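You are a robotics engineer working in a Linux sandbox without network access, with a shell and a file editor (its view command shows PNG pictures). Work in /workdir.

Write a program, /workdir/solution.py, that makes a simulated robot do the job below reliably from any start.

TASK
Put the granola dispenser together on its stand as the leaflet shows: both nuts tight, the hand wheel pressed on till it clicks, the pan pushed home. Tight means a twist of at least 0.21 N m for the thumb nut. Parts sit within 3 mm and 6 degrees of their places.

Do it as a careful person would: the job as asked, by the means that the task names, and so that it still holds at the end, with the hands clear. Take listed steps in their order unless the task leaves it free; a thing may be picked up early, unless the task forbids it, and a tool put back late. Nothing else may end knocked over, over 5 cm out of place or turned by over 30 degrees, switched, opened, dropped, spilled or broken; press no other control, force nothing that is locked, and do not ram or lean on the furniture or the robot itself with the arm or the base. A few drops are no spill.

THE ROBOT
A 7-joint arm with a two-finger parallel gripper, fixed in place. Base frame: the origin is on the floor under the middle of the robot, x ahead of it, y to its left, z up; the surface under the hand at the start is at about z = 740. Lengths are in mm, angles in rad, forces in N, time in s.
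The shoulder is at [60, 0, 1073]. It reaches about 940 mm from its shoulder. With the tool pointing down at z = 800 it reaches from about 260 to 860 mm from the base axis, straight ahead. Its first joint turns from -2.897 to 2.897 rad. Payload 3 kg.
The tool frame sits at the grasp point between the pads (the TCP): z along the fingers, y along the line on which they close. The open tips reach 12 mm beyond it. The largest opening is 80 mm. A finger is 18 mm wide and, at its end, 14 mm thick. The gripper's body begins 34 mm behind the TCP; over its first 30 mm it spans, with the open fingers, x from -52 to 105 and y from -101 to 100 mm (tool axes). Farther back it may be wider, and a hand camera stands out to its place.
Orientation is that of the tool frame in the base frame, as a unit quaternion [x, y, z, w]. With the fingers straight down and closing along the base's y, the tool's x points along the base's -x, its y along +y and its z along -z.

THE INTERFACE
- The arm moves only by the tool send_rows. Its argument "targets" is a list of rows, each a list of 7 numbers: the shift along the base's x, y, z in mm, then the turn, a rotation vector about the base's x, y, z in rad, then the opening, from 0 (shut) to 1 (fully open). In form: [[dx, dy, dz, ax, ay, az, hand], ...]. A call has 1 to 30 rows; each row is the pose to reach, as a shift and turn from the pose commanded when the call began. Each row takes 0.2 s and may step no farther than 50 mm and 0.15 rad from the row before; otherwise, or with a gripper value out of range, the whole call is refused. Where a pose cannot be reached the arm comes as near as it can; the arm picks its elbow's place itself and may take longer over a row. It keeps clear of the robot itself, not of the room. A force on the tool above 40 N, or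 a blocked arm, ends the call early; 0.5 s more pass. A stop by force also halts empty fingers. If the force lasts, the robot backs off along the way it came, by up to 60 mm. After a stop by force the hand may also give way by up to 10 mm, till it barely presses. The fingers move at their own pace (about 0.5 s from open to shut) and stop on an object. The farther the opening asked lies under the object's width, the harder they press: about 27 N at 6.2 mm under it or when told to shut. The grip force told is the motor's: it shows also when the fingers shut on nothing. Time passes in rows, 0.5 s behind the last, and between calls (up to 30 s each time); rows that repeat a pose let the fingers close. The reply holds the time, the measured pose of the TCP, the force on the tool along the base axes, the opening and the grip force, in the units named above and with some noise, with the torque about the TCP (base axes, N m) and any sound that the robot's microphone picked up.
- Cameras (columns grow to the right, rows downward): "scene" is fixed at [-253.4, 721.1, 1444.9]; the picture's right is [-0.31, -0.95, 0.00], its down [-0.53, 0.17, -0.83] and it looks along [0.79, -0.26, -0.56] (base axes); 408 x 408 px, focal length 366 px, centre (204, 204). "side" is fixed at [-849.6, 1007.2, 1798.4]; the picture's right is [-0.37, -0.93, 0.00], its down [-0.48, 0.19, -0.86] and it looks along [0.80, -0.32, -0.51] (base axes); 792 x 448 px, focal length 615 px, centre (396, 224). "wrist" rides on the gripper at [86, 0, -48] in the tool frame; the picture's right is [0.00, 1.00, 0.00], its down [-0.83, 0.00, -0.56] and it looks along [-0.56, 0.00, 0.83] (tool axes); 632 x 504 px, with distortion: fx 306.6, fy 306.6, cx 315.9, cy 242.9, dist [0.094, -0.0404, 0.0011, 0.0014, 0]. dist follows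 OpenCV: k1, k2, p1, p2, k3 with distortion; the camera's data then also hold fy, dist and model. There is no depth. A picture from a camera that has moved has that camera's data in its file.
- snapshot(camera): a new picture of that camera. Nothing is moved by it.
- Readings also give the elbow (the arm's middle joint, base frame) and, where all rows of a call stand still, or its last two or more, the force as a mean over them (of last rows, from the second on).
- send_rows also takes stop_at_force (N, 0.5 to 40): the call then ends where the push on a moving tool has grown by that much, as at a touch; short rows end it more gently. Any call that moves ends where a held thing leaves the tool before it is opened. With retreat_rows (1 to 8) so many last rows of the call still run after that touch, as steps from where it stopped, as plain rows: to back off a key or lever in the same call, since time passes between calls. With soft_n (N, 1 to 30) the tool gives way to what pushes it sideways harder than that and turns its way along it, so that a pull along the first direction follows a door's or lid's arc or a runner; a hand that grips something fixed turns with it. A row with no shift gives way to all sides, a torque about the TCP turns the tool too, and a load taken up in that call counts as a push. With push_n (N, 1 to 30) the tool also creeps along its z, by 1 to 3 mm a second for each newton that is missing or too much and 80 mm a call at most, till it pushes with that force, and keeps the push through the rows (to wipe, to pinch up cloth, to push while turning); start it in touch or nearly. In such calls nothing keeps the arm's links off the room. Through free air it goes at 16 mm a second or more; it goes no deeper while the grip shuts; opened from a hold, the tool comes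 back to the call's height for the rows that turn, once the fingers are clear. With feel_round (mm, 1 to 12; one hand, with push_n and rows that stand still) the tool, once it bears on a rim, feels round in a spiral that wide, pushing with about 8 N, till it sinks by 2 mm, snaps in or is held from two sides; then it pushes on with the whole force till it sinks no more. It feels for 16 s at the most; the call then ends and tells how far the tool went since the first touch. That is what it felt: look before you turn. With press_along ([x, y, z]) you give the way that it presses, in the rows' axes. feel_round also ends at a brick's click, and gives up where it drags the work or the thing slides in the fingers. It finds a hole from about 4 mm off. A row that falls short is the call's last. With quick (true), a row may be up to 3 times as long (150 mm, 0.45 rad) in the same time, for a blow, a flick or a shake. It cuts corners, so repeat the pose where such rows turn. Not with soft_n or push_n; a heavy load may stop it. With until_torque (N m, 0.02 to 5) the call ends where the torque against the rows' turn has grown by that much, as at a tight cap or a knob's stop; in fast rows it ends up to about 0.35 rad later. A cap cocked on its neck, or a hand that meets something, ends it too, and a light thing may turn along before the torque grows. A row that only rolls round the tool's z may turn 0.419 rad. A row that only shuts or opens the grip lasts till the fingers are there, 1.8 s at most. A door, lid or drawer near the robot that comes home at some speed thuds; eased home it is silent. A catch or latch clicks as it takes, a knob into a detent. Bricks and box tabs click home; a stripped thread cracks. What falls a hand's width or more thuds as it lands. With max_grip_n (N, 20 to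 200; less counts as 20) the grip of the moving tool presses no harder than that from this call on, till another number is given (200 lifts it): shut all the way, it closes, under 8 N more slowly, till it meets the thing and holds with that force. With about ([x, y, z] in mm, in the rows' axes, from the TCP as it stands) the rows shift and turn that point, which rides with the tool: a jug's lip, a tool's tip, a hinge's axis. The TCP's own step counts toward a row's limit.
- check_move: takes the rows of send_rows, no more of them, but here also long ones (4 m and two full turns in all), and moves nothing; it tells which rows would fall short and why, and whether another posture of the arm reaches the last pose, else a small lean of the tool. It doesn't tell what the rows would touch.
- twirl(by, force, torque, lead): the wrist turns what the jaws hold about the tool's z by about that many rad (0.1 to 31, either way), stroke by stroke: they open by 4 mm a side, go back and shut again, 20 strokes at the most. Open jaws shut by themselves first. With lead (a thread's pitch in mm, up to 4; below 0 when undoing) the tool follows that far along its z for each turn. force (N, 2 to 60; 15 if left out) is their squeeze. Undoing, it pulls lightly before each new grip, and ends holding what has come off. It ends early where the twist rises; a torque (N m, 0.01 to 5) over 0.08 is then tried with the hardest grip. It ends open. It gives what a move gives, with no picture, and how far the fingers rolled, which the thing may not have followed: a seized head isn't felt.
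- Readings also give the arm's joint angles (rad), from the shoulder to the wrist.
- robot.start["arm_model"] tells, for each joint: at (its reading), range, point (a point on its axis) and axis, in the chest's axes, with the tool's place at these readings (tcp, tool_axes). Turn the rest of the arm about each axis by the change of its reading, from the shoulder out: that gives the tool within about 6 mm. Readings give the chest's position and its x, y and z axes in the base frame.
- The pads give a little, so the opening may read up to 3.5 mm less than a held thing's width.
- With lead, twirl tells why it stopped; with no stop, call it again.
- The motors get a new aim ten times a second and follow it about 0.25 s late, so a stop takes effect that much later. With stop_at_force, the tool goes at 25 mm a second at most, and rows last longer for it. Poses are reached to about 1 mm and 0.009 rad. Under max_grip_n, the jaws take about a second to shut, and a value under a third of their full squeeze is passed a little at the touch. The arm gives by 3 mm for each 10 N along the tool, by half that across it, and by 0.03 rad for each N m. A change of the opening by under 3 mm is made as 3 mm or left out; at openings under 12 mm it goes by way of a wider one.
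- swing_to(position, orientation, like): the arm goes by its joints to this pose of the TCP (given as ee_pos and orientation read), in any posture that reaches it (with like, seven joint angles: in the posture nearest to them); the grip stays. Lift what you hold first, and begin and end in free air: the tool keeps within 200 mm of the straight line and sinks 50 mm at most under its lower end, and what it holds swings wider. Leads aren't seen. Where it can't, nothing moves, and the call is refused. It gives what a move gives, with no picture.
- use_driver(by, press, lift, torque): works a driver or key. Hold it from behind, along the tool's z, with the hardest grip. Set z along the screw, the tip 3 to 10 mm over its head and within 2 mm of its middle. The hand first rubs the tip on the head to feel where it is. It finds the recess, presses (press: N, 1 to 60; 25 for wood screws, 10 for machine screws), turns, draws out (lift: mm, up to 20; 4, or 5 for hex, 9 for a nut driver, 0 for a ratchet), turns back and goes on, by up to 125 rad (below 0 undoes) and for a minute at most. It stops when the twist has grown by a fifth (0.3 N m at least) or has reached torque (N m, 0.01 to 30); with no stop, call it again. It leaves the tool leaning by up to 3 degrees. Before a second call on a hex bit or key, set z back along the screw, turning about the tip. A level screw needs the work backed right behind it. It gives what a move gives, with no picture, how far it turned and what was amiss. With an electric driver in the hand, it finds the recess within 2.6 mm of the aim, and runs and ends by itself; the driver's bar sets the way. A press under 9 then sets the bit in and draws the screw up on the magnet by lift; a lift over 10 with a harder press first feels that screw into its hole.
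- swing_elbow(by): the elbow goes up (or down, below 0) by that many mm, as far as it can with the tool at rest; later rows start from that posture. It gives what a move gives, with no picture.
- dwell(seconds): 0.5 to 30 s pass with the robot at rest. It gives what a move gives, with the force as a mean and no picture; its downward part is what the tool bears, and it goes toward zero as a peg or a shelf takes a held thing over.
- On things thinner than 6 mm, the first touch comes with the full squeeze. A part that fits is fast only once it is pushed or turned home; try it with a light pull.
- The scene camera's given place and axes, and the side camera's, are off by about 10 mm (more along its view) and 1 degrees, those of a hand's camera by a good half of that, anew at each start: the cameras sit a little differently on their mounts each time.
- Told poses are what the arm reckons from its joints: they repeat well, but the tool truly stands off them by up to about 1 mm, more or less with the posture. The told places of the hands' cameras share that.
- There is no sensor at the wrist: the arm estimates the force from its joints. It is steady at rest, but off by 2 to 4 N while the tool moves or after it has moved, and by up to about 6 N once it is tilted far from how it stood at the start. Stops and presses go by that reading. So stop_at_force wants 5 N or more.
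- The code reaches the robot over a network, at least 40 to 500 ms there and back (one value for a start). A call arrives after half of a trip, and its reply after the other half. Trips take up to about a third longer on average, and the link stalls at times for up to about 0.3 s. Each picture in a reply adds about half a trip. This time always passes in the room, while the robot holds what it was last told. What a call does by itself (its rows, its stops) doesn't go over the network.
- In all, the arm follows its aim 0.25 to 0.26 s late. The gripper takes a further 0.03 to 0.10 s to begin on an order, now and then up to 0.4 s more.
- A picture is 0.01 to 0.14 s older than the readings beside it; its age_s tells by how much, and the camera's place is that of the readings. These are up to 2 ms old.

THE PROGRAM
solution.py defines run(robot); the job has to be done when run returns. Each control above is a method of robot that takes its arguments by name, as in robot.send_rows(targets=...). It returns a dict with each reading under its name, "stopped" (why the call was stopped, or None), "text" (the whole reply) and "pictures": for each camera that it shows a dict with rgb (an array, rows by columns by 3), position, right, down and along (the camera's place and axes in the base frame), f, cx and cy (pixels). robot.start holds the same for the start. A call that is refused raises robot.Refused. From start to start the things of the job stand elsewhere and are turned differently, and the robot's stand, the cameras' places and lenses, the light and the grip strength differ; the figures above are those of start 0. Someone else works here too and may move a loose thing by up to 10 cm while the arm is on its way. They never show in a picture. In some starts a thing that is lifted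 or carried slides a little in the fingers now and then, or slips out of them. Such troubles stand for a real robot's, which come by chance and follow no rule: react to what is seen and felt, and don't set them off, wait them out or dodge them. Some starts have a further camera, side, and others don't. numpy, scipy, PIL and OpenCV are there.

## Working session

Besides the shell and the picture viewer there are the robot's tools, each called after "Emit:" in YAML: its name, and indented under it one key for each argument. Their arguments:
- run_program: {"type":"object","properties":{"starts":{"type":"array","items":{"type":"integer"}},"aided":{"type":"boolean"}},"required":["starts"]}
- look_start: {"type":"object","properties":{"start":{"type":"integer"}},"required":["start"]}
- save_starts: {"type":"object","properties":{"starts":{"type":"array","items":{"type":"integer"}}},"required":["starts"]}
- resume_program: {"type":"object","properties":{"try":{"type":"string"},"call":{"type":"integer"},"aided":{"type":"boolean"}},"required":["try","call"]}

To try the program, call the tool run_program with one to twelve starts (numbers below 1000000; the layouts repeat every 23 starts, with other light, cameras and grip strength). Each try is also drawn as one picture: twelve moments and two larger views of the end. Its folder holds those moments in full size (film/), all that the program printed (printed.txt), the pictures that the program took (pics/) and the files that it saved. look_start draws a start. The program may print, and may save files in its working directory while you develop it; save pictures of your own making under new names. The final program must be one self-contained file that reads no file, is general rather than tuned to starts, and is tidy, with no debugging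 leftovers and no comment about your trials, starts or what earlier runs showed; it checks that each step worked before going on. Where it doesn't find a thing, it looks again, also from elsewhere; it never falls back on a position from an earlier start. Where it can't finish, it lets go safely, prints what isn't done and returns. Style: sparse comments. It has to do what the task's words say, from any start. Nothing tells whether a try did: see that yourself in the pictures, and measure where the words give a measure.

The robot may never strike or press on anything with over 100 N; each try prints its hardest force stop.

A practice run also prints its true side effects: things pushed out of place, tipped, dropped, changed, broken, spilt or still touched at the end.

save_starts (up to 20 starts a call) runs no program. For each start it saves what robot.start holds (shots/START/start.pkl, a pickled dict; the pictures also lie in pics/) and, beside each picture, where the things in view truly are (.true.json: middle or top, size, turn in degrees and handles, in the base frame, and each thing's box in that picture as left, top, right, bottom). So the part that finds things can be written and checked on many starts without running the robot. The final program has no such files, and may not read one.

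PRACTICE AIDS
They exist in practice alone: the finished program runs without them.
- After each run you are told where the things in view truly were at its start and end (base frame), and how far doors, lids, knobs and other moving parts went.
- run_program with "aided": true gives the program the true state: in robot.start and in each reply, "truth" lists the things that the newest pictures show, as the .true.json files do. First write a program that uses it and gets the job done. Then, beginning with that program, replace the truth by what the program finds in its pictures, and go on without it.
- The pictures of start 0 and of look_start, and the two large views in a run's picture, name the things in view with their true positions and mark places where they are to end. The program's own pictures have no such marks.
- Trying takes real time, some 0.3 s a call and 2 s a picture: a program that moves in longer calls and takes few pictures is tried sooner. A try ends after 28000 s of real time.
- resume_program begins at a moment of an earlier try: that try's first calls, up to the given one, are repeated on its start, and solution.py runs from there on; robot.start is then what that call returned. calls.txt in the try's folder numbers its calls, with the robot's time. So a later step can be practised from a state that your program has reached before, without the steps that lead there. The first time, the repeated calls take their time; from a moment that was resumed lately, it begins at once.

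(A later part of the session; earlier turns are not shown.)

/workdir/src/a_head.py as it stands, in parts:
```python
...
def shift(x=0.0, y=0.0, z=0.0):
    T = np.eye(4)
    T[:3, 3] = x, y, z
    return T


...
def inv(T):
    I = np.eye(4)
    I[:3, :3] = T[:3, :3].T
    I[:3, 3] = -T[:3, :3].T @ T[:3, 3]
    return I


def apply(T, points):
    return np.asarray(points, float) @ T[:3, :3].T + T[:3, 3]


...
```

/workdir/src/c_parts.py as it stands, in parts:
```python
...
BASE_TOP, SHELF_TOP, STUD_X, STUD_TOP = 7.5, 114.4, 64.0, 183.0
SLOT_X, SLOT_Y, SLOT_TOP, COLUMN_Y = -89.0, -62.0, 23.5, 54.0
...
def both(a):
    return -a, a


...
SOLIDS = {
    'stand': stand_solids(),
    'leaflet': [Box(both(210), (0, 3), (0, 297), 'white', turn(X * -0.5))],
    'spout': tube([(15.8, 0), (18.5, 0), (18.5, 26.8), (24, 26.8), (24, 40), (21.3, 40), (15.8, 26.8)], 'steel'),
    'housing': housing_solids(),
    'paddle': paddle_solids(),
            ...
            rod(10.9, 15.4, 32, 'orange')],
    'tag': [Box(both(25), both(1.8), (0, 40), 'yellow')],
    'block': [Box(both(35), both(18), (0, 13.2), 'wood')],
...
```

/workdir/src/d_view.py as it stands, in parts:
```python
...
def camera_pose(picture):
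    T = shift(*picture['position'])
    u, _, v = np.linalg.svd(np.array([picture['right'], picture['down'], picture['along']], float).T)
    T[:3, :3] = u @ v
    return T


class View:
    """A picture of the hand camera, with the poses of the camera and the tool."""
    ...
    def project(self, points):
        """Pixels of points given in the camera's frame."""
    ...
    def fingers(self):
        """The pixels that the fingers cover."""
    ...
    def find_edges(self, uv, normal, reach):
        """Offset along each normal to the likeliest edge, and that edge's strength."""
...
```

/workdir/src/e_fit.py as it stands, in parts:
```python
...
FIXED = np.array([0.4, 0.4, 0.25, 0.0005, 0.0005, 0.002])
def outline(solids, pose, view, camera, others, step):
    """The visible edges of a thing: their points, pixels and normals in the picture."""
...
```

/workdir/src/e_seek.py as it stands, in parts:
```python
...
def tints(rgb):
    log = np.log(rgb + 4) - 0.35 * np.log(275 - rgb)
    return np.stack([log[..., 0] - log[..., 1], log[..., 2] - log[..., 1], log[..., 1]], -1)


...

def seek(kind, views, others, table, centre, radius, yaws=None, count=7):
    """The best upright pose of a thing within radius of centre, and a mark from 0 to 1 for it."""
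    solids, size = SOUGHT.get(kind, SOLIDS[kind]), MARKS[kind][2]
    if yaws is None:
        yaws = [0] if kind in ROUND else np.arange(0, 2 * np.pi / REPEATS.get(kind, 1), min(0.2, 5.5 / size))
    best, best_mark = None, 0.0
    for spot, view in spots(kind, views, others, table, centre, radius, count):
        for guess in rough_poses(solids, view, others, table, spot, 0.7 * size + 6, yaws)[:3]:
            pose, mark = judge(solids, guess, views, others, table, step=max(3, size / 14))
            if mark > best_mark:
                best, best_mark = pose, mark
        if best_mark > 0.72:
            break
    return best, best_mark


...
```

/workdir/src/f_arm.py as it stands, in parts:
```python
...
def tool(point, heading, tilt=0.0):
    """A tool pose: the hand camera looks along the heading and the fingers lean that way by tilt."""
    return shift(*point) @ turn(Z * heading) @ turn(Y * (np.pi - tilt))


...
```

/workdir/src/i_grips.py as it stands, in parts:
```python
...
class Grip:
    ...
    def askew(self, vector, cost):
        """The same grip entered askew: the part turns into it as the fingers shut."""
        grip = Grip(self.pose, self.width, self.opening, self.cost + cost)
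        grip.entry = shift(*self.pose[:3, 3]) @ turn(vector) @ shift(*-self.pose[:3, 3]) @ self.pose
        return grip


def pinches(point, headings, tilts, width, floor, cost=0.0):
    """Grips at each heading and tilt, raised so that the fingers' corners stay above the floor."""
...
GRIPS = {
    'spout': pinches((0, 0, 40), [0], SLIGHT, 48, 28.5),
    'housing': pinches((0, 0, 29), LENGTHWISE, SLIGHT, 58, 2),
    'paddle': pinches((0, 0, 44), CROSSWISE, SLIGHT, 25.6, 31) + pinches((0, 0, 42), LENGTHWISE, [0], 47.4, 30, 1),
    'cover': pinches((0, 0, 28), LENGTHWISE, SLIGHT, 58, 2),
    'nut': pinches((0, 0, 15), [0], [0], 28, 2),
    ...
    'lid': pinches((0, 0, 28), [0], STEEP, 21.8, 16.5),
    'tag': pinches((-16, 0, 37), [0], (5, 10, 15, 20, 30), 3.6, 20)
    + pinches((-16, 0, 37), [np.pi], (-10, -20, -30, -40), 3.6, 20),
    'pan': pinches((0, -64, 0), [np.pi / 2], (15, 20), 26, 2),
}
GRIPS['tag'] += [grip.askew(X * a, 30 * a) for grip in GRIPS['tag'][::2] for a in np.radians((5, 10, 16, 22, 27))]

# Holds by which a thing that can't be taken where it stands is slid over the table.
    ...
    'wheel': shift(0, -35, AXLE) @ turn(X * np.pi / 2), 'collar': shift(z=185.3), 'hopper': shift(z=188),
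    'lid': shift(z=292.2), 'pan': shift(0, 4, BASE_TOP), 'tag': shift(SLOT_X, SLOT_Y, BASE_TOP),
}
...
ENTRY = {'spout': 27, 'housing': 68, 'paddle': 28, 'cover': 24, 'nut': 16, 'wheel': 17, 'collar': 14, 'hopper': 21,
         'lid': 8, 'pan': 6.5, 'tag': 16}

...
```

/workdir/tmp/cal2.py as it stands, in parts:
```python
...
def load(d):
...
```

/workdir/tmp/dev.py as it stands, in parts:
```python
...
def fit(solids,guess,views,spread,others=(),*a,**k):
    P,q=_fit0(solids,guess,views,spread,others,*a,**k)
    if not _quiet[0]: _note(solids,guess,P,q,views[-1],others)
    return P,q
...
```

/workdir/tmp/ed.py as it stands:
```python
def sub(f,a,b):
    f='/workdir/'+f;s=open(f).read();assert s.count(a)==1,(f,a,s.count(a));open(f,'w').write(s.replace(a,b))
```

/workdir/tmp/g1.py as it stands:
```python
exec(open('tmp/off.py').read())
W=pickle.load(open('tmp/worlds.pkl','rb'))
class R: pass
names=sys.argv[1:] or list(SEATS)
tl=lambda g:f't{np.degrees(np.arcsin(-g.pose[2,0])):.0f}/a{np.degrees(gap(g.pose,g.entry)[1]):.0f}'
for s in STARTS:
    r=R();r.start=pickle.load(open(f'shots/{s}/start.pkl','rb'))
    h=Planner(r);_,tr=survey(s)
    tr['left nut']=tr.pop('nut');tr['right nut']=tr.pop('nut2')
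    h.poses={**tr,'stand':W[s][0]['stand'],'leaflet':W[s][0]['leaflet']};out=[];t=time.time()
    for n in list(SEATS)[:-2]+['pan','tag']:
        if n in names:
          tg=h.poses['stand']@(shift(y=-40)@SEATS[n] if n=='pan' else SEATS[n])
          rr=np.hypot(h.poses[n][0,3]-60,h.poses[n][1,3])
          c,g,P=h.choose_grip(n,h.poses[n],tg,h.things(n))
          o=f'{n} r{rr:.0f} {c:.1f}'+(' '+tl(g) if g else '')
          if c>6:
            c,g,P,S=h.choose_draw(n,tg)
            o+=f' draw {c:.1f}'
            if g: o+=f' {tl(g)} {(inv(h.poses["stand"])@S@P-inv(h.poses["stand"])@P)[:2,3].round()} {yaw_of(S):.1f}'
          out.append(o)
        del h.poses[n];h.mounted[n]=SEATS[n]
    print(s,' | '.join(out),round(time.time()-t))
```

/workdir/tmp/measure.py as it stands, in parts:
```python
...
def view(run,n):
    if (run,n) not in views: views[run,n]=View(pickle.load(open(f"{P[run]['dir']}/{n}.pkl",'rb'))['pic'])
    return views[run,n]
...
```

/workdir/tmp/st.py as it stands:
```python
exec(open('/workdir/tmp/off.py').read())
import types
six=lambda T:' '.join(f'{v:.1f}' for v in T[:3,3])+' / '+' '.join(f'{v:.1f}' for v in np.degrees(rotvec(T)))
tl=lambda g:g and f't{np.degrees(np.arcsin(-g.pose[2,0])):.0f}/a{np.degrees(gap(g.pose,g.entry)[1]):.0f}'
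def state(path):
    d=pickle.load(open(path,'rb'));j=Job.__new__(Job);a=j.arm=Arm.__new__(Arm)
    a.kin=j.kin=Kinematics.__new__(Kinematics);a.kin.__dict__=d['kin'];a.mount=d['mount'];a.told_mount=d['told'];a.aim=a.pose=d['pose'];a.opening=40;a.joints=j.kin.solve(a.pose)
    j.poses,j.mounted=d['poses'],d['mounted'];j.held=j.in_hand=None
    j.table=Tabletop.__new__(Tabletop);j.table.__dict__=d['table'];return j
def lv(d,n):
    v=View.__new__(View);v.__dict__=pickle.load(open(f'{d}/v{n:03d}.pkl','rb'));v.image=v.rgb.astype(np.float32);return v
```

View /workdir/tmp/a.png

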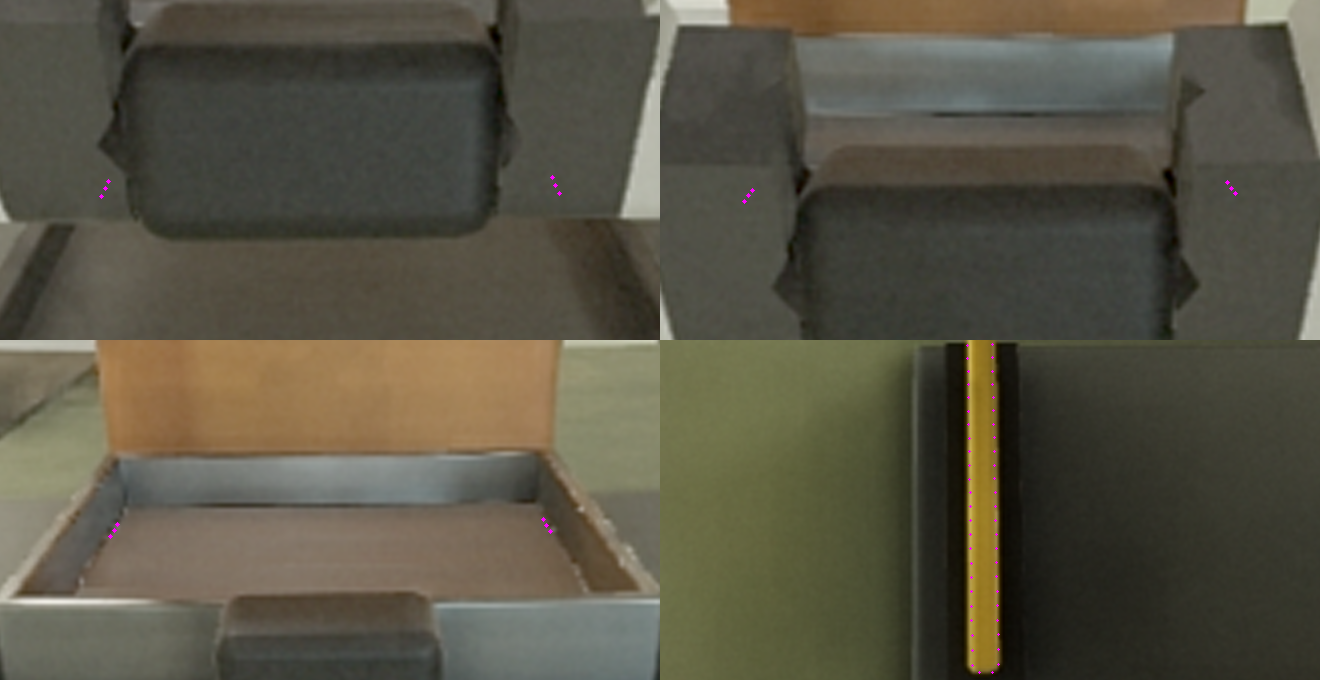

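```bash
cd /workdir; head -14 tmp/cal2.py; ls runs/016_start29/pics | head -20; ls runs/016_start29/pics | wc -l; ls runs/012_start0/pics | head -20 | tr '\n' ' '
```

```text
import glob,pickle,json,sys,time,types
exec(''.join(open(f).read() for f in sorted(glob.glob('/workdir/src/[a-z]_*.py'))))
def pic(f):
    p=json.load(open(f));p['rgb']=cv2.imread(f[:-4]+'png')[...,::-1].copy();return p
def load(d):
    s=int(d.split('start')[1]);st=pickle.load(open(f'shots/{s%23}/start.pkl','rb')) if s<23 else None
    fs=sorted(glob.glob(d+'/pics/*wrist.json'));P=[pic(f) for f in fs]
    T=shift(*st['ee_pos']);T[:3,:3]=Rotation.from_quat(st['orientation']).as_matrix()
    m=inv(T)@camera_pose(P[0])
    out=[]
    for p in P[1:]:
        if not out or gap(camera_pose(p),out[-1].camera)[0]>5: out.append(View(p,camera_pose(p)@inv(m),camera_pose(p),80))
    return out[:7],m
if __name__=='__main__':
000_scene.json
000_scene.png
000_side.json
000_side.png
000_wrist.json
000_wrist.png
004_wrist.json
004_wrist.png
006_wrist.json
006_wrist.png
008_wrist.json
008_wrist.png
012_wrist.json
012_wrist.png
014_wrist.json
014_wrist.png
017_wrist.json
017_wrist.png
019_wrist.json
019_wrist.png
128
000_scene.json 000_scene.png 000_side.json 000_side.png 000_wrist.json 000_wrist.png 003_wrist.json 003_wrist.png 006_wrist.json 006_wrist.png 009_wrist.json 009_wrist.png 012_wrist.json 012_wrist.png 014_wrist.json 014_wrist.png 017_wrist.json 017_wrist.png 019_wrist.json 019_wrist.png 
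```

```bash
cd /workdir; cat >> tmp/st.py <<'E'
def pic(f):
    p=json.load(open(f));p['rgb']=cv2.imread(f[:-4]+'png')[...,::-1].copy();return p
def views_of(d,j,first=1,last=8,opening=80):
    out=[]
    for f in sorted(glob.glob(d+'/pics/*wrist.json'))[first:last]:
        p=pic(f);T=camera_pose(p)@inv(j.arm.told_mount);out.append(View(p,T,T@j.arm.mount,opening))
    return out
def crop(v,P,k,w,h,things=(),gamma=.6,step=4):
    c=v.project(apply(inv(v.camera),P));M=np.array([[-k,0,w/2+k*c[0]],[0,-k,h/2+k*c[1]]])
    im=cv2.warpAffine(((v.rgb[...,::-1]/255.)**gamma*255).astype(np.uint8),M,(w,h),flags=cv2.INTER_CUBIC)
    for s,T in things:
        for u in outline(s,T,v,v.camera,[],step)[1]@M[:,:2].T+M[:,2]: cv2.circle(im,tuple(u.round().astype(int).tolist()),1,(255,0,255),-1)
    return im
def sheet(ims,cols):
    ims=list(ims)
    while len(ims)%cols: ims.append(ims[0]*0)
    cv2.imwrite('/workdir/tmp/a.png',np.vstack([np.hstack(ims[i:i+cols]) for i in range(0,len(ims),cols)]))
E
cat > tmp/p4.py <<'E'
exec(open('/workdir/tmp/st.py').read())
j=state('runs/016_start29/state_survey.pkl');S=j.poses['stand'];V=views_of('runs/016_start29',j);print(len(V))
ims=[crop(v,apply(S,P),k,440,330,[(SOLIDS['stand'],S)]) for v,P,k in((V[4],[-30,45,12],7),(V[5],[0,45,12],5),(V[6],[30,45,12],7),(V[4],[-89,-62,20],6))]
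T=j.poses['tag']
ims+=[crop(v,apply(T,[0,0,20]),6,440,330) for v in (V[2],V[6])]
sheet(ims,3)
E
python3 tmp/p4.py
```

```text
7
```

View /workdir/tmp/a.png

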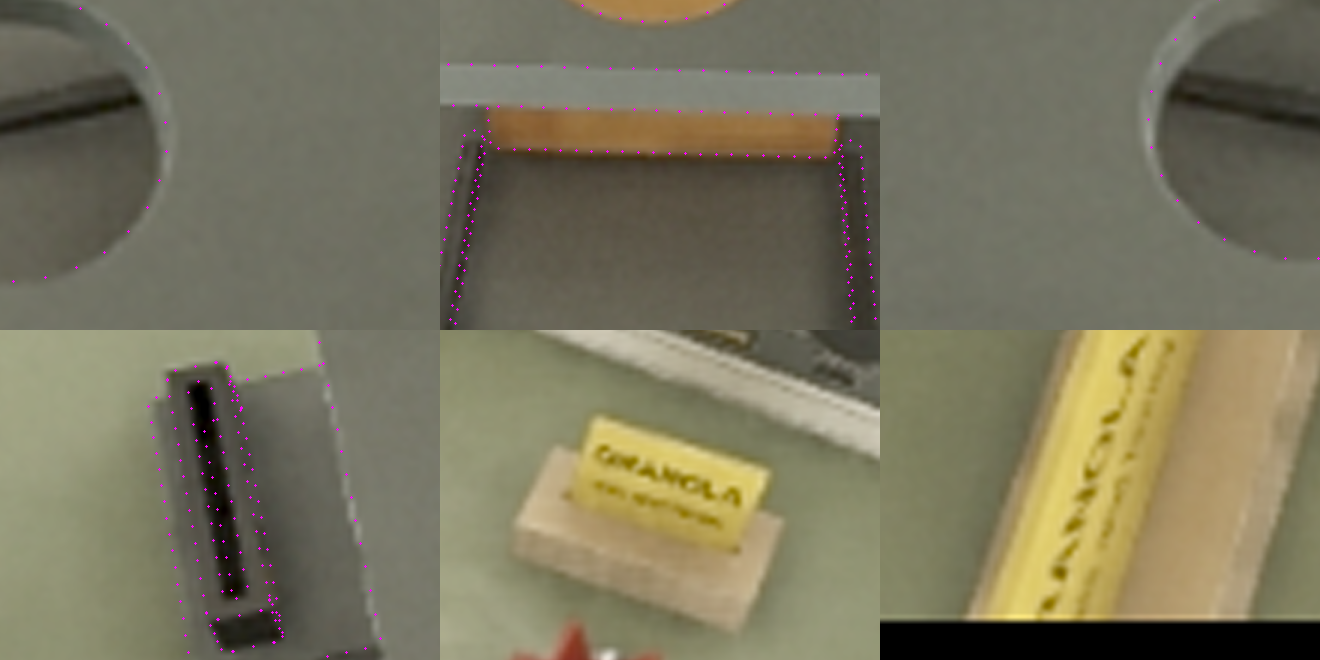

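```bash
cd /workdir; cat > tmp/p5.py <<'E'
exec(open('/workdir/tmp/st.py').read())
for r in('016_start29','016_start1','016_start25'):
    j=state(f'runs/{r}/state_survey.pkl');S=j.poses['stand'];V=views_of('runs/'+r,j);out=[]
    for v in V:
        P=fit(SOLIDS['stand'],S,[v],FIXED,reaches=(3,2))[0]
        pts,uv,n=outline(SOLIDS['stand'],P,v,v.camera,[],2)
        for m in ((abs(pts[:,1]-54)<.01)&(abs(pts[:,2]-7.5)<.01)&(abs(pts[:,0])<40),(abs(pts[:,1]-54)<.01)&(abs(abs(pts[:,0])-44.6)<.01)&(pts[:,2]>20)):
            if m.sum()<8: continue
            o,s=v.find_edges(uv[m],n[m],4);d=np.sum((v.project(apply(inv(v.camera)@P,pts[m]+Y))-uv[m])*n[m],1)
            if abs(d).mean()>.3: out.append(round(float(np.median(o/d)),1))
    print(r,out)
E
python3 tmp/p5.py
```

```text
016_start29 [0.3, -0.2]
016_start1 [0.1, 0.0]
016_start25 [0.4, -0.2, -1.2, -0.1]
```

```bash
cd /workdir; cat > tmp/p6.py <<'E'
exec(open('/workdir/tmp/st.py').read())
d='runs/019_start29';F=pickle.load(open(d+'/fits.pkl','rb'));ims=[]
for i,w in((11,3),(12,2),(12,3),(14,3),(16,3)):
    v=lv(d,F[i][1]);ims.append(crop(v,apply(F[i][3],[0,0,20]),2.2,260,700,[(SOLIDS['tag'],F[i][w])],step=1.5))
    print(six(inv(F[i][3])@v.camera))
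sheet(ims,5)
E
python3 tmp/p6.py
```

```text
4.9 3.9 175.4 / 124.0 -126.0 -4.9
61.6 1.6 118.8 / 116.9 -118.0 -19.3
61.6 1.6 118.8 / 116.9 -118.0 -19.3
52.5 1.0 122.3 / 119.2 -120.1 -16.4
47.4 0.8 122.7 / 120.1 -120.9 -15.1
```

View /workdir/tmp/a.png

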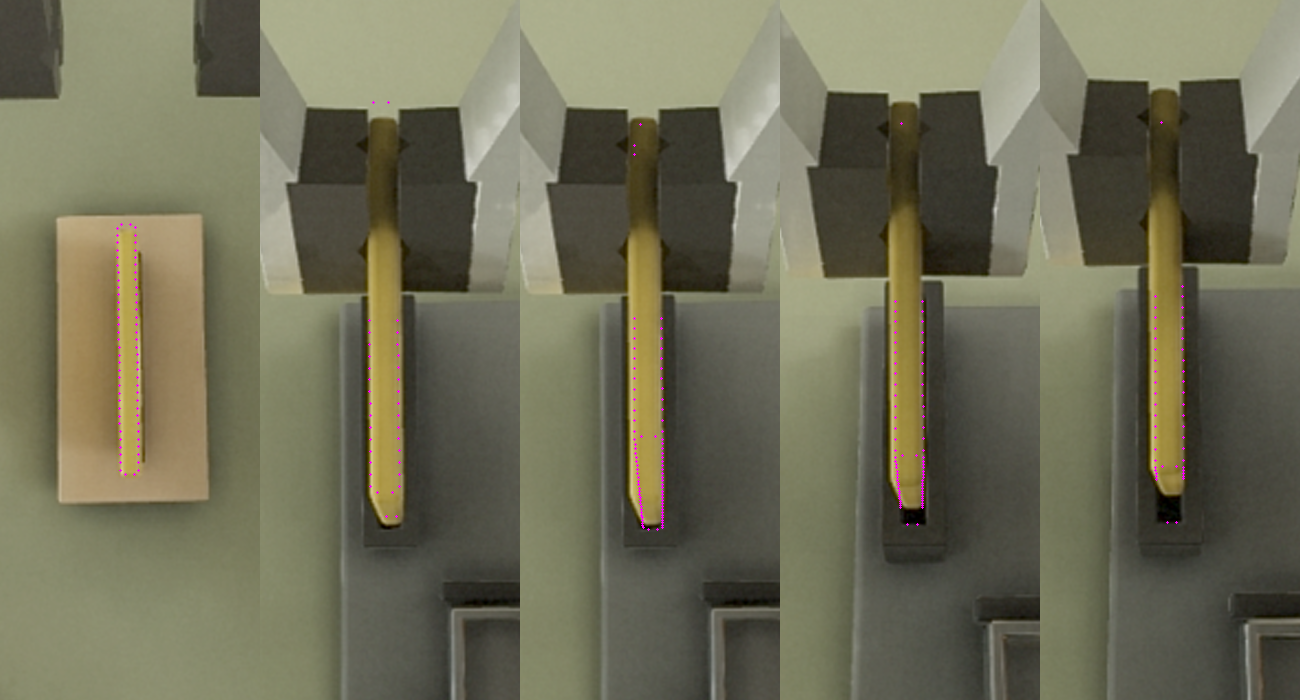

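```bash
cd /workdir; cp src/i_grips.py tmp/i_grips_face.py; python3 - <<'E'
exec(open('/workdir/tmp/ed.py').read())
s=open('/workdir/src/i_grips.py').read()
a=s.index("    'tag': pinches((-16");b=s.index("    'pan': pinches")
s=s[:a]+"    'tag': pinches((0, 0, 30), [np.pi / 2], (15, 20, 25, 30, 35, 40), 50, 14),\n"+s[b:]
s=s.replace("GRIPS['tag'] += [grip.askew(X * a, 30 * a) for grip in GRIPS['tag'][::2] for a in np.radians((5, 10, 16, 22, 27))]\n","")
s=s.replace("shift(SLOT_X, SLOT_Y, BASE_TOP)","shift(SLOT_X, SLOT_Y, 12)").replace("'tag': 16}","'tag': 11.5}")
open('/workdir/src/i_grips.py','w').write(s)
E
timeout 550 python3 tmp/g1.py tag
```

```text
0 tag r807 inf draw 11.4 t10/a0 [-33. -23.] 0.4 3
2 tag r797 5.0 t30/a0 0
3 tag r797 inf draw 9.4 t5/a0 [-33. -23.] 0.0 3
5 tag r811 inf draw inf 0
6 tag r818 5.0 t30/a0 0
7 tag r788 inf draw 8.7 t10/a0 [-32. -24.] 0.0 4
10 tag r839 inf draw inf 2
13 tag r827 inf draw 9.0 t20/a0 [-33. -23.] 0.2 4
16 tag r835 inf draw inf 0
17 tag r833 inf draw inf 3
21 tag r860 5.0 t35/a0 0
22 tag r803 4.9 t30/a0 0
```

```bash
cd /workdir; cp tmp/i_grips_face.py src/i_grips.py; python3 - <<'E'
exec(open('/workdir/tmp/ed.py').read())
sub('src/i_grips.py',"shift(SLOT_X, SLOT_Y, BASE_TOP)","shift(SLOT_X, SLOT_Y, 12)")
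sub('src/i_grips.py',"'tag': 16}","'tag': 11.5}")
sub('src/c_parts.py',"both(1.8), (0, 40)","both(2), (0, 40)")
s=open('/workdir/src/i_grips.py').read().replace("3.6, 20","4, 20");open('/workdir/src/i_grips.py','w').write(s)
sub('src/e_seek.py','''def seek(kind,''','''def seek_edge_on(view, table, in_hand):
    """How the tag lies in the fingers. Held by its faces it shows little but its ends, so its colour is used."""
    plain, tint = copy(view), tints(view.image) - table.tint
    plain.image = np.dstack([np.clip(tint[..., 0] - tint[..., 1], 0.1, 0.7).astype(np.float32) * 300] * 3)
    spread = np.array([1.5, 1.5, 5, 0.02, 0.01, 0.02])
    pose, share = fit(SOLIDS['tag'], view.tool @ in_hand, [plain], spread, reaches=(24, 12, 6, 3, 2), step=1.0)
    return inv(view.tool) @ pose, share


def seek(kind,''')
E
cat > tmp/p6.py <<'E'
exec(open('/workdir/tmp/st.py').read())
d='runs/019_start29';F=pickle.load(open(d+'/fits.pkl','rb'));ims=[];j=state(d+'/state_pan.pkl')
H=inv(lv(d,12).tool)@F[12][2]
for i,dz in((12,0),(14,0),(16,0),(16,8),(14,5)):
    v=lv(d,F[i][1]);G,q=seek_edge_on(v,j.table,H@shift(z=dz));print(i,round(q,2),six(inv(H)@G))
    t=tints(v.image)-j.table.tint;v.rgb=np.dstack([np.clip(t[...,0]-t[...,1],.1,.7)*300]*3)
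    ims.append(crop(v,apply(v.tool@G,[0,0,20]),2,200,600,[(SOLIDS['tag'],v.tool@G)],step=1,gamma=1))
sheet(ims,5)
E
python3 tmp/p6.py
```

```text
12 0.83 4.0 0.6 3.1 / -0.2 0.4 -0.2
14 0.66 4.0 -0.1 3.1 / 0.0 0.4 1.3
16 0.71 4.0 -0.1 3.1 / 0.0 0.4 2.1
16 0.6 4.3 0.5 18.0 / -0.2 0.4 -0.0
14 0.7 4.0 -0.1 3.2 / 0.0 0.3 1.3
```

View /workdir/tmp/a.png

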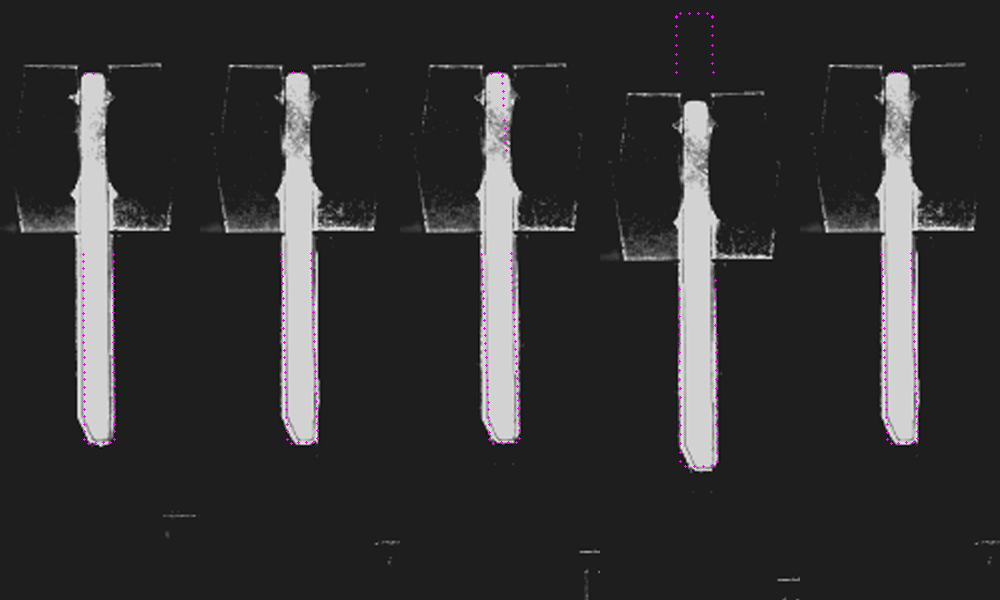

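```bash
cd /workdir; python3 - <<'E'
exec(open('/workdir/tmp/ed.py').read())
sub('src/e_seek.py','''    plain, tint = copy(view), tints(view.image) - table.tint
    plain.image = np.dstack([np.clip(tint[..., 0] - tint[..., 1], 0.1, 0.7).astype(np.float32) * 300] * 3)
    spread = np.array([1.5, 1.5, 5, 0.02, 0.01, 0.02])
    pose, share = fit(SOLIDS['tag'], view.tool @ in_hand, [plain], spread, reaches=(24, 12, 6, 3, 2), step=1.0)
''','''    plain, tint = copy(view), tints(cv2.blur(view.image, (3, 3))) - table.tint
    plain.image = np.dstack([np.clip(tint[..., 0] - tint[..., 1], 0.25, 0.9).astype(np.float32) * 300] * 3)
    pose, spread = view.tool @ in_hand, np.array([2, 0.5, 5, 0.005, 0.005, 0.01])
    for picture, reaches in ((plain, (30, 15, 6)), (view, (6, 4, 2.5))):
        pose, share = fit(SOLIDS['tag'], pose, [picture], spread, reaches=reaches, step=1.0)
''')
E
sed -i '/t=tints/d; s/,(16,8),(14,5)/,(16,8),(14,-8)/; s/gamma=1))/gamma=.8))/' tmp/p6.py; python3 tmp/p6.py
```

```text
12 0.88 1.5 0.2 -0.4 / -0.0 0.4 0.1
14 0.82 4.2 0.2 3.3 / -0.1 0.0 -0.1
16 0.81 3.8 0.2 3.0 / -0.1 0.2 -0.0
16 0.79 4.0 0.2 3.1 / -0.1 -0.0 -0.0
14 0.78 4.1 0.2 3.1 / -0.1 0.1 -0.1
```

View /workdir/tmp/a.png

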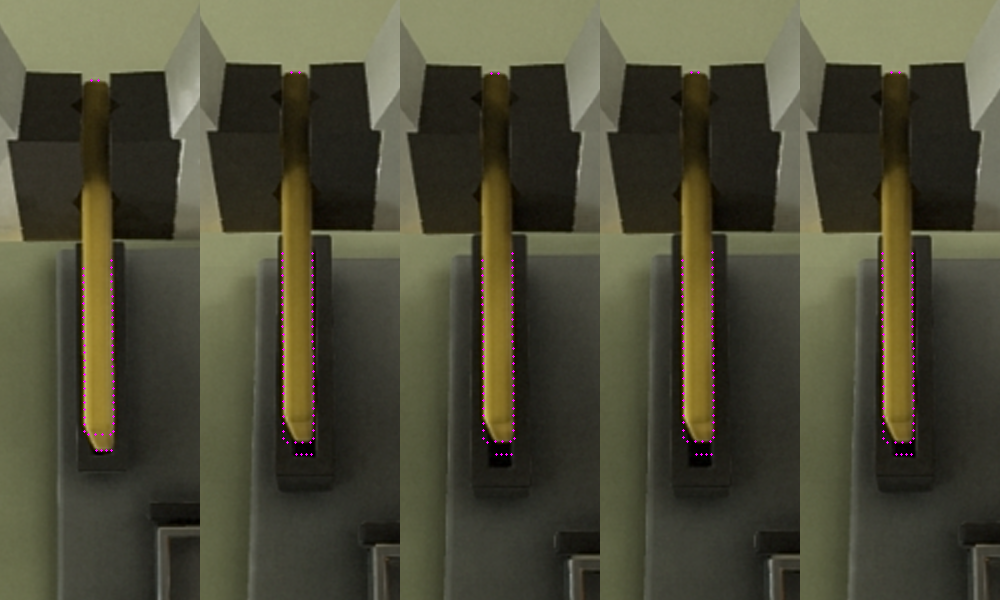

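```bash
cd /workdir; wc -l src/*.py; cat src/a_head.py src/b_solid.py src/c_parts.py
```

```text
   68 src/a_head.py
  182 src/b_solid.py
   93 src/c_parts.py
   84 src/d_view.py
   56 src/e_fit.py
  199 src/e_seek.py
  138 src/f_arm.py
   92 src/g_move.py
  174 src/h_cell.py
   71 src/i_grips.py
   73 src/j_plan.py
  178 src/k_hand.py
  112 src/l_job.py
 1520 total
"""Assembles the granola dispenser in the order of its leaflet. Lengths are in mm."""
from copy import copy
from functools import cache, cached_property
from itertools import product

import cv2
import numpy as np
from scipy import ndimage
from scipy.spatial import ConvexHull
from scipy.spatial.transform import Rotation

TABLE = 740.0
X, Y, Z = np.eye(3)


# ---------------------------------------------------------------- frames

def unit(v):
    v = np.asarray(v, float)
    return v / np.maximum(np.linalg.norm(v, axis=-1, keepdims=True), 1e-12)


def shift(x=0.0, y=0.0, z=0.0):
    T = np.eye(4)
    T[:3, 3] = x, y, z
    return T


def turn(vector):
    T = np.eye(4)
    T[:3, :3] = cv2.Rodrigues(np.asarray(vector, float))[0]
    return T


def nudge(six):
    return shift(*six[:3]) @ turn(six[3:6])


def level(x, y, z, yaw):
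    return shift(x, y, z) @ turn(Z * yaw)


def inv(T):
    I = np.eye(4)
    I[:3, :3] = T[:3, :3].T
    I[:3, 3] = -T[:3, :3].T @ T[:3, 3]
    return I


def apply(T, points):
    return np.asarray(points, float) @ T[:3, :3].T + T[:3, 3]


def rotvec(T):
    return Rotation.from_matrix(T[:3, :3]).as_rotvec()


def yaw_of(T):
    return np.arctan2(T[1, 0], T[0, 0])


def wrap(angle):
    return (angle + np.pi) % (2 * np.pi) - np.pi


def gap(A, B):
    """Distance and angle between two poses."""
    return np.linalg.norm(A[:3, 3] - B[:3, 3]), np.linalg.norm(rotvec(inv(A) @ B))


# ---------------------------------------------------------------- solids

def line_points(a, b, step):
    n = max(1, int(np.linalg.norm(b - a) / step + 0.37))
    points = a + (np.arange(n)[:, None] + 0.5) / n * (b - a)
    return points, np.tile(unit(b - a), (n, 1))


def circle_points(r, z, step):
    n = max(12, int(2 * np.pi * r / step))
    a = np.arange(n) * 2 * np.pi / n
    return np.c_[r * np.cos(a), r * np.sin(a), np.full(n, z)], np.c_[-np.sin(a), np.cos(a), np.zeros(n)]


class Box:
    drawn = False

    def __init__(self, xs, ys, zs, colour, frame=np.eye(4)):
        self.lo, self.hi = np.sort(np.array([xs, ys, zs], float)).T
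        self.colour, self.frame, self.lines = colour, frame, {}

    def edges(self, eye, step):
        if step not in self.lines:
            self.lines[step] = []
            for k in range(3):
                for u in (self.lo, self.hi):
                    for v in (self.lo, self.hi):
                        a = self.lo.copy()
                        a[k - 1], a[k - 2] = u[k - 1], v[k - 2]
                        b = a.copy()
                        b[k] = self.hi[k]
                        self.lines[step].append(line_points(a, b, step))
        return self.lines[step]

    def cast(self, eye, rays):
        rays = np.where(np.abs(rays) < 1e-9, 1e-9, rays)
        a, b = (self.lo - eye) / rays, (self.hi - eye) / rays
        near = np.minimum(a, b)
        t = near.max(1)
        t[(t > np.maximum(a, b).min(1)) | (t < 0)] = np.inf
        return t, np.eye(3)[near.argmax(1)]

    def distance(self, points):
        out = np.maximum(self.lo - points, points - self.hi)
        return np.linalg.norm(np.maximum(out, 0), axis=1) + np.minimum(out.max(1), 0)


class Lathe:
    """A profile of (radius, z) turned about z."""
    drawn = False

    def __init__(self, profile, colour, frame=np.eye(4)):
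        self.profile, self.colour, self.frame = np.array(profile, float), colour, frame
        self.lo = np.array([-1, -1, 0]) * self.profile[:, 0].max() + Z * self.profile[:, 1].min()
        self.hi = np.array([1, 1, 0]) * self.profile[:, 0].max() + Z * self.profile[:, 1].max()

    def segments(self):
        return zip(self.profile[:-1], self.profile[1:])

    def edges(self, eye, step):
        found = [circle_points(r, z, step) for r, z in self.profile if r > 0]
        for (r0, z0), (r1, z1) in self.segments():
            if abs(z1 - z0) > 2:
                c = (r0 + (r1 - r0) / (z1 - z0) * (eye[2] - z0)) / max(np.hypot(*eye[:2]), 1e-6)
                for side in (-1, 1) if abs(c) < 1 else ():
                    a = np.arctan2(eye[1], eye[0]) + side * np.arccos(c)
                    out = np.array([np.cos(a), np.sin(a), 0])
                    found.append(line_points(out * r0 + Z * z0, out * r1 + Z * z1, step))
        return found

    def cast(self, eye, rays):
        best, normal = np.full(len(rays), np.inf), np.zeros((len(rays), 3))
        with np.errstate(all='ignore'):
            for (r0, z0), (r1, z1) in self.segments():
                if abs(z1 - z0) < 0.1:
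                    roots = [(z0 - eye[2]) / rays[:, 2]]
                else:
                    slope = (r1 - r0) / (z1 - z0)
                    r = r0 + slope * (eye[2] - z0)
                    a = rays[:, 0] ** 2 + rays[:, 1] ** 2 - (slope * rays[:, 2]) ** 2
                    b = rays[:, :2] @ eye[:2] - r * slope * rays[:, 2]
                    root = np.sqrt(b * b - a * (eye[:2] @ eye[:2] - r * r))
                    roots = [(-b - root) / a, (-b + root) / a]
                for t in roots:
                    p = eye + t[:, None] * rays
                    r = np.hypot(p[:, 0], p[:, 1])
                    if len(roots) == 1:
                        hit = (r - r0) * (r - r1) <= 0
                    else:
                        hit = (p[:, 2] - z0) * (p[:, 2] - z1) <= 0
                    hit &= (t > 0) & (t < best)
                    best[hit] = t[hit]
                    normal[hit] = unit(np.c_[p[hit, :2] / r[hit, None] * (z1 - z0), np.full(hit.sum(), r0 - r1)])
        return best, normal

    def distance(self, points):
        p = np.c_[np.hypot(points[:, 0], points[:, 1]), points[:, 2]]
        best, inside = np.full(len(p), np.inf), np.zeros(len(p), bool)
        for a, b in self.segments():
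            t = np.clip((p - a) @ (b - a) / ((b - a) @ (b - a)), 0, 1)
            best = np.minimum(best, np.linalg.norm(p - a - t[:, None] * (b - a), axis=1))
            if a[1] != b[1]:
                r = a[0] + (p[:, 1] - a[1]) * (b[0] - a[0]) / (b[1] - a[1])
                inside ^= ((a[1] > p[:, 1]) != (b[1] > p[:, 1])) & (p[:, 0] < r)
        return np.where(inside, -best, best)


class Hole:
    """The rim of a bore: an edge that hides nothing."""
    drawn = True

    def __init__(self, x, y, z, r):
        self.r, self.frame = r, shift(x, y, z)

    def edges(self, eye, step):
        return [circle_points(self.r, 0, step)]


def rod(r, z0, z1, colour, frame=np.eye(4)):
    return Lathe([(0, z0), (r, z0), (r, z1), (0, z1)], colour, frame)


def walls(xs, ys, zs, thick, colour):
    return [Box((xs[0], xs[0] + thick), ys, zs, colour), Box((xs[1] - thick, xs[1]), ys, zs, colour),
            Box(xs, (ys[0], ys[0] + thick), zs, colour), Box(xs, (ys[1] - thick, ys[1]), zs, colour)]


def moved(solids, T):
    copies = [copy(solid) for solid in solids]
    for solid in copies:
        solid.frame = T @ solid.frame
    return copies


def cast(things, eye, rays):
    """Depth, normal and colour where the rays first meet one of the (solids, pose) pairs."""
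    depth, normal = np.full(len(rays), np.inf), np.zeros((len(rays), 3))
    colour = np.full(len(rays), 'table', dtype='U8')
    for solids, T in things:
        for solid in solids:
            if solid.drawn:
                continue
            F = T @ solid.frame
            to_middle = apply(F, (solid.lo + solid.hi) / 2) - eye
            near = np.flatnonzero(to_middle @ to_middle - (rays @ to_middle) ** 2
                                  < np.sum((solid.hi - solid.lo) ** 2) / 4 + 1)
            if len(near):
                t, n = solid.cast(apply(inv(F), eye), rays[near] @ F[:3, :3])
                hit = t < depth[near]
                depth[near[hit]], normal[near[hit]], colour[near[hit]] = t[hit], n[hit] @ F[:3, :3].T, solid.colour
    return depth, normal, colour


def edge_points(solids, eye, step):
    points, tangents, drawn = [], [], []
    for solid in solids:
        for p, t in solid.edges(apply(inv(solid.frame), eye), step):
            points.append(apply(solid.frame, p))
            tangents.append(t @ solid.frame[:3, :3].T)
            drawn.append(np.full(len(p), solid.drawn))
    return np.vstack(points), np.vstack(tangents), np.concatenate(drawn)


def visible_edges(solids, eye, step, others=()):
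    """Points and tangents of the edges seen from the eye; all in the frame of the solids."""
    points, tangents, drawn = edge_points(solids, eye, step)
    own, n = [(solids, np.eye(4))], len(points)
    reach = np.linalg.norm(points - eye, axis=1)
    across = unit(np.cross(tangents, points - eye))
    rays = unit(np.vstack([points, points + 0.3 * across, points - 0.3 * across]) - eye)
    depth, normal, _ = cast(own, eye, rays)
    depth, normal = np.minimum(depth, 1e5).reshape(3, n), normal.reshape(3, n, 3)
    sharp = (np.abs(depth[1] - depth[2]) > 3) | (np.abs(np.sum(normal[1] * normal[2], 1)) < 0.85)
    keep = (depth[0] > reach - 1) & (depth[1:].min(0) > reach - 7) & (sharp | drawn)
    keep &= np.abs(np.sum(tangents * rays[:n], 1)) < 0.97
    keep = np.flatnonzero(keep)
    for side in (-1.5, 1.5) if others else ():
        hidden = cast(others, eye, unit(points[keep] + side * across[keep] - eye))[0] < reach[keep] - 2
        keep = keep[~hidden]
    return points[keep], tangents[keep]


# ---------------------------------------------------------------- the parts
# Each frame lies under the part's middle; the stand's x points to its right, its y to its back.

BASE_TOP, SHELF_TOP, STUD_X, STUD_TOP = 7.5, 114.4, 64.0, 183.0
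SLOT_X, SLOT_Y, SLOT_TOP, COLUMN_Y = -89.0, -62.0, 23.5, 54.0
PADDLE_AXIS, SHAFT_END = 21.0, 52.0


def both(a):
    return -a, a


def stand_solids():
    solids = [Box((-123.6, 94.3), (-75.3, 77.3), (0, BASE_TOP), 'grey'),
              Box(both(79.9), (-32.5, 71.7), (104.7, SHELF_TOP), 'grey'), Hole(0, 0, SHELF_TOP, 19.8),
              Box(both(44.6), (COLUMN_Y, 71.5), (BASE_TOP, 104.7), 'orange')]
    solids += walls((SLOT_X - 29.7, SLOT_X + 29.7), (SLOT_Y - 6.3, SLOT_Y + 6.3), (BASE_TOP, SLOT_TOP), 3.85, 'black')
    for k in (-1, 1):
        solids += [rod(3.9, SHELF_TOP, STUD_TOP, 'steel', shift(k * STUD_X)),
                   Box((k * 46, k * 50.8), (-49.1, COLUMN_Y), (BASE_TOP, 13.9), 'black')]
    return solids


def housing_solids():
    solids = []
    for k in (-1, 1):
        wall = (k * 25.6, k * 29)
        solids += [Box((k * 26.1, k * 29.4), both(29), (0, 44), 'white'), Box(both(29.4), wall, (0, 30.2), 'white'),
                   Box((6.8, 29.4), wall, (0, 44), 'white'), Box((-6.8, -29.4), wall, (0, 44), 'white'),
                   Box((k * 53.8, k * 74.4), both(10.3), (0, 44), 'white'), Hole(k * STUD_X, 0, 44, 4.8),
                   Box((k * 29.4, k * 53.8), both(4), (0, 19), 'white')]
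    return solids


def cover_solids():
    solids = [Box(both(29.3), both(29), (0, 23.1), 'white'), Hole(0, 0, 23.1, 18.7),
              Lathe([(28.8, 23.1), (28.8, 40), (24.4, 40), (24.4, 23.1), (28.8, 23.1)], 'white')]
    for k in (-1, 1):
        solids += [Box((k * 29.3, k * 74.8), both(9.9), (0, 7.6), 'white'), Hole(k * STUD_X, 0, 7.6, 4.8)]
    return solids


def paddle_solids():
    axis = shift(z=PADDLE_AXIS) @ turn(X * np.pi / 2)
    return [rod(6, -31, SHAFT_END, 'steel', axis), rod(8.7, -23.7, 23.7, 'red', axis)] + [
        Box(both(23.2), both(1.3), both(23.7), 'red', axis @ turn(Z * k * np.pi / 3)) for k in range(3)]


def tube(profile, colour):
    return [Lathe(profile + profile[:1], colour)]


SOLIDS = {
    'stand': stand_solids(),
    'leaflet': [Box(both(210), (0, 3), (0, 297), 'white', turn(X * -0.5))],
    'spout': tube([(15.8, 0), (18.5, 0), (18.5, 26.8), (24, 26.8), (24, 40), (21.3, 40), (15.8, 26.8)], 'steel'),
    'housing': housing_solids(),
    'paddle': paddle_solids(),
    'cover': cover_solids(),
    'nut': tube([(4.2, 0), (8, 0), (8, 4.5), (14.2, 4.5), (14.2, 14), (13.3, 15), (4.2, 15)], 'steel'),
    'wheel': [Lathe([(0, 0), (10.9, 0), (10.9, 9.5), (18.3, 9.5), (18.3, 21), (16.4, 23.5), (0, 25.5)], 'black')],
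    'collar': tube([(20.5, 0), (23.1, 0), (23.1, 13.9), (28.5, 13.9), (28.5, 23), (21.8, 23), (20.5, 21.4)], 'green'),
    'hopper': [Lathe([(19.4, 0), (19.4, 21.3), (52, 47.8), (52, 111.8), (51.9, 111.8), (51.9, 47.9),
                      (19.3, 21.4), (19.3, 0), (19.4, 0)], 'clear'), Hole(0, 0, 111.8, 52)],
    'drainer': [Box(both(42), both(42), (0, 22.2), 'wood')],
    'lid': [Lathe([(0, 0), (46.3, 0), (46.3, 7.6), (54, 7.6), (54, 10.8), (10.9, 15.4), (0, 15.4)], 'black'),
            rod(10.9, 15.4, 32, 'orange')],
    'tag': [Box(both(25), both(2), (0, 40), 'yellow')],
    'block': [Box(both(35), both(18), (0, 13.2), 'wood')],
    'pan': walls(both(45), both(50), (0, 13), 2.5, 'steel') + [
        Box(both(45), both(50), (0, 2), 'steel'), Box(both(13), (-69.6, -50), (2.2, 14.5), 'black')],
}

ROUND = ('spout', 'nut', 'wheel', 'collar', 'hopper', 'lid')
REPEATS = {'housing': 2, 'cover': 2, 'block': 2, 'drainer': 4}

# The tag and the hopper wait in wooden blocks, this far above the table.
HOLDERS = {'tag': 'block', 'hopper': 'drainer'}
PERCH = {'tag': 4.0, 'hopper': 3.0}
SOUGHT = {holder: SOLIDS[holder] + moved(SOLIDS[part], shift(z=PERCH[part])) for part, holder in HOLDERS.items()}


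def finger_solids(opening):
    """The fingers in the tool's frame, a little oversize."""
    solids = []
    for k in (-1, 1):
        at = shift(y=k * opening / 2)
        solids += [Box(both(9.5), (0, k * 15), (-6, 12), 'hand', at),
                   Box(both(11), (k * 4, k * 16), (-44, 0), 'hand', at @ shift(z=-3) @ turn(X * k * 0.36)),
                   Box(both(11), (0, k * 27), (-45, -28), 'hand', at)]
    return solids
```

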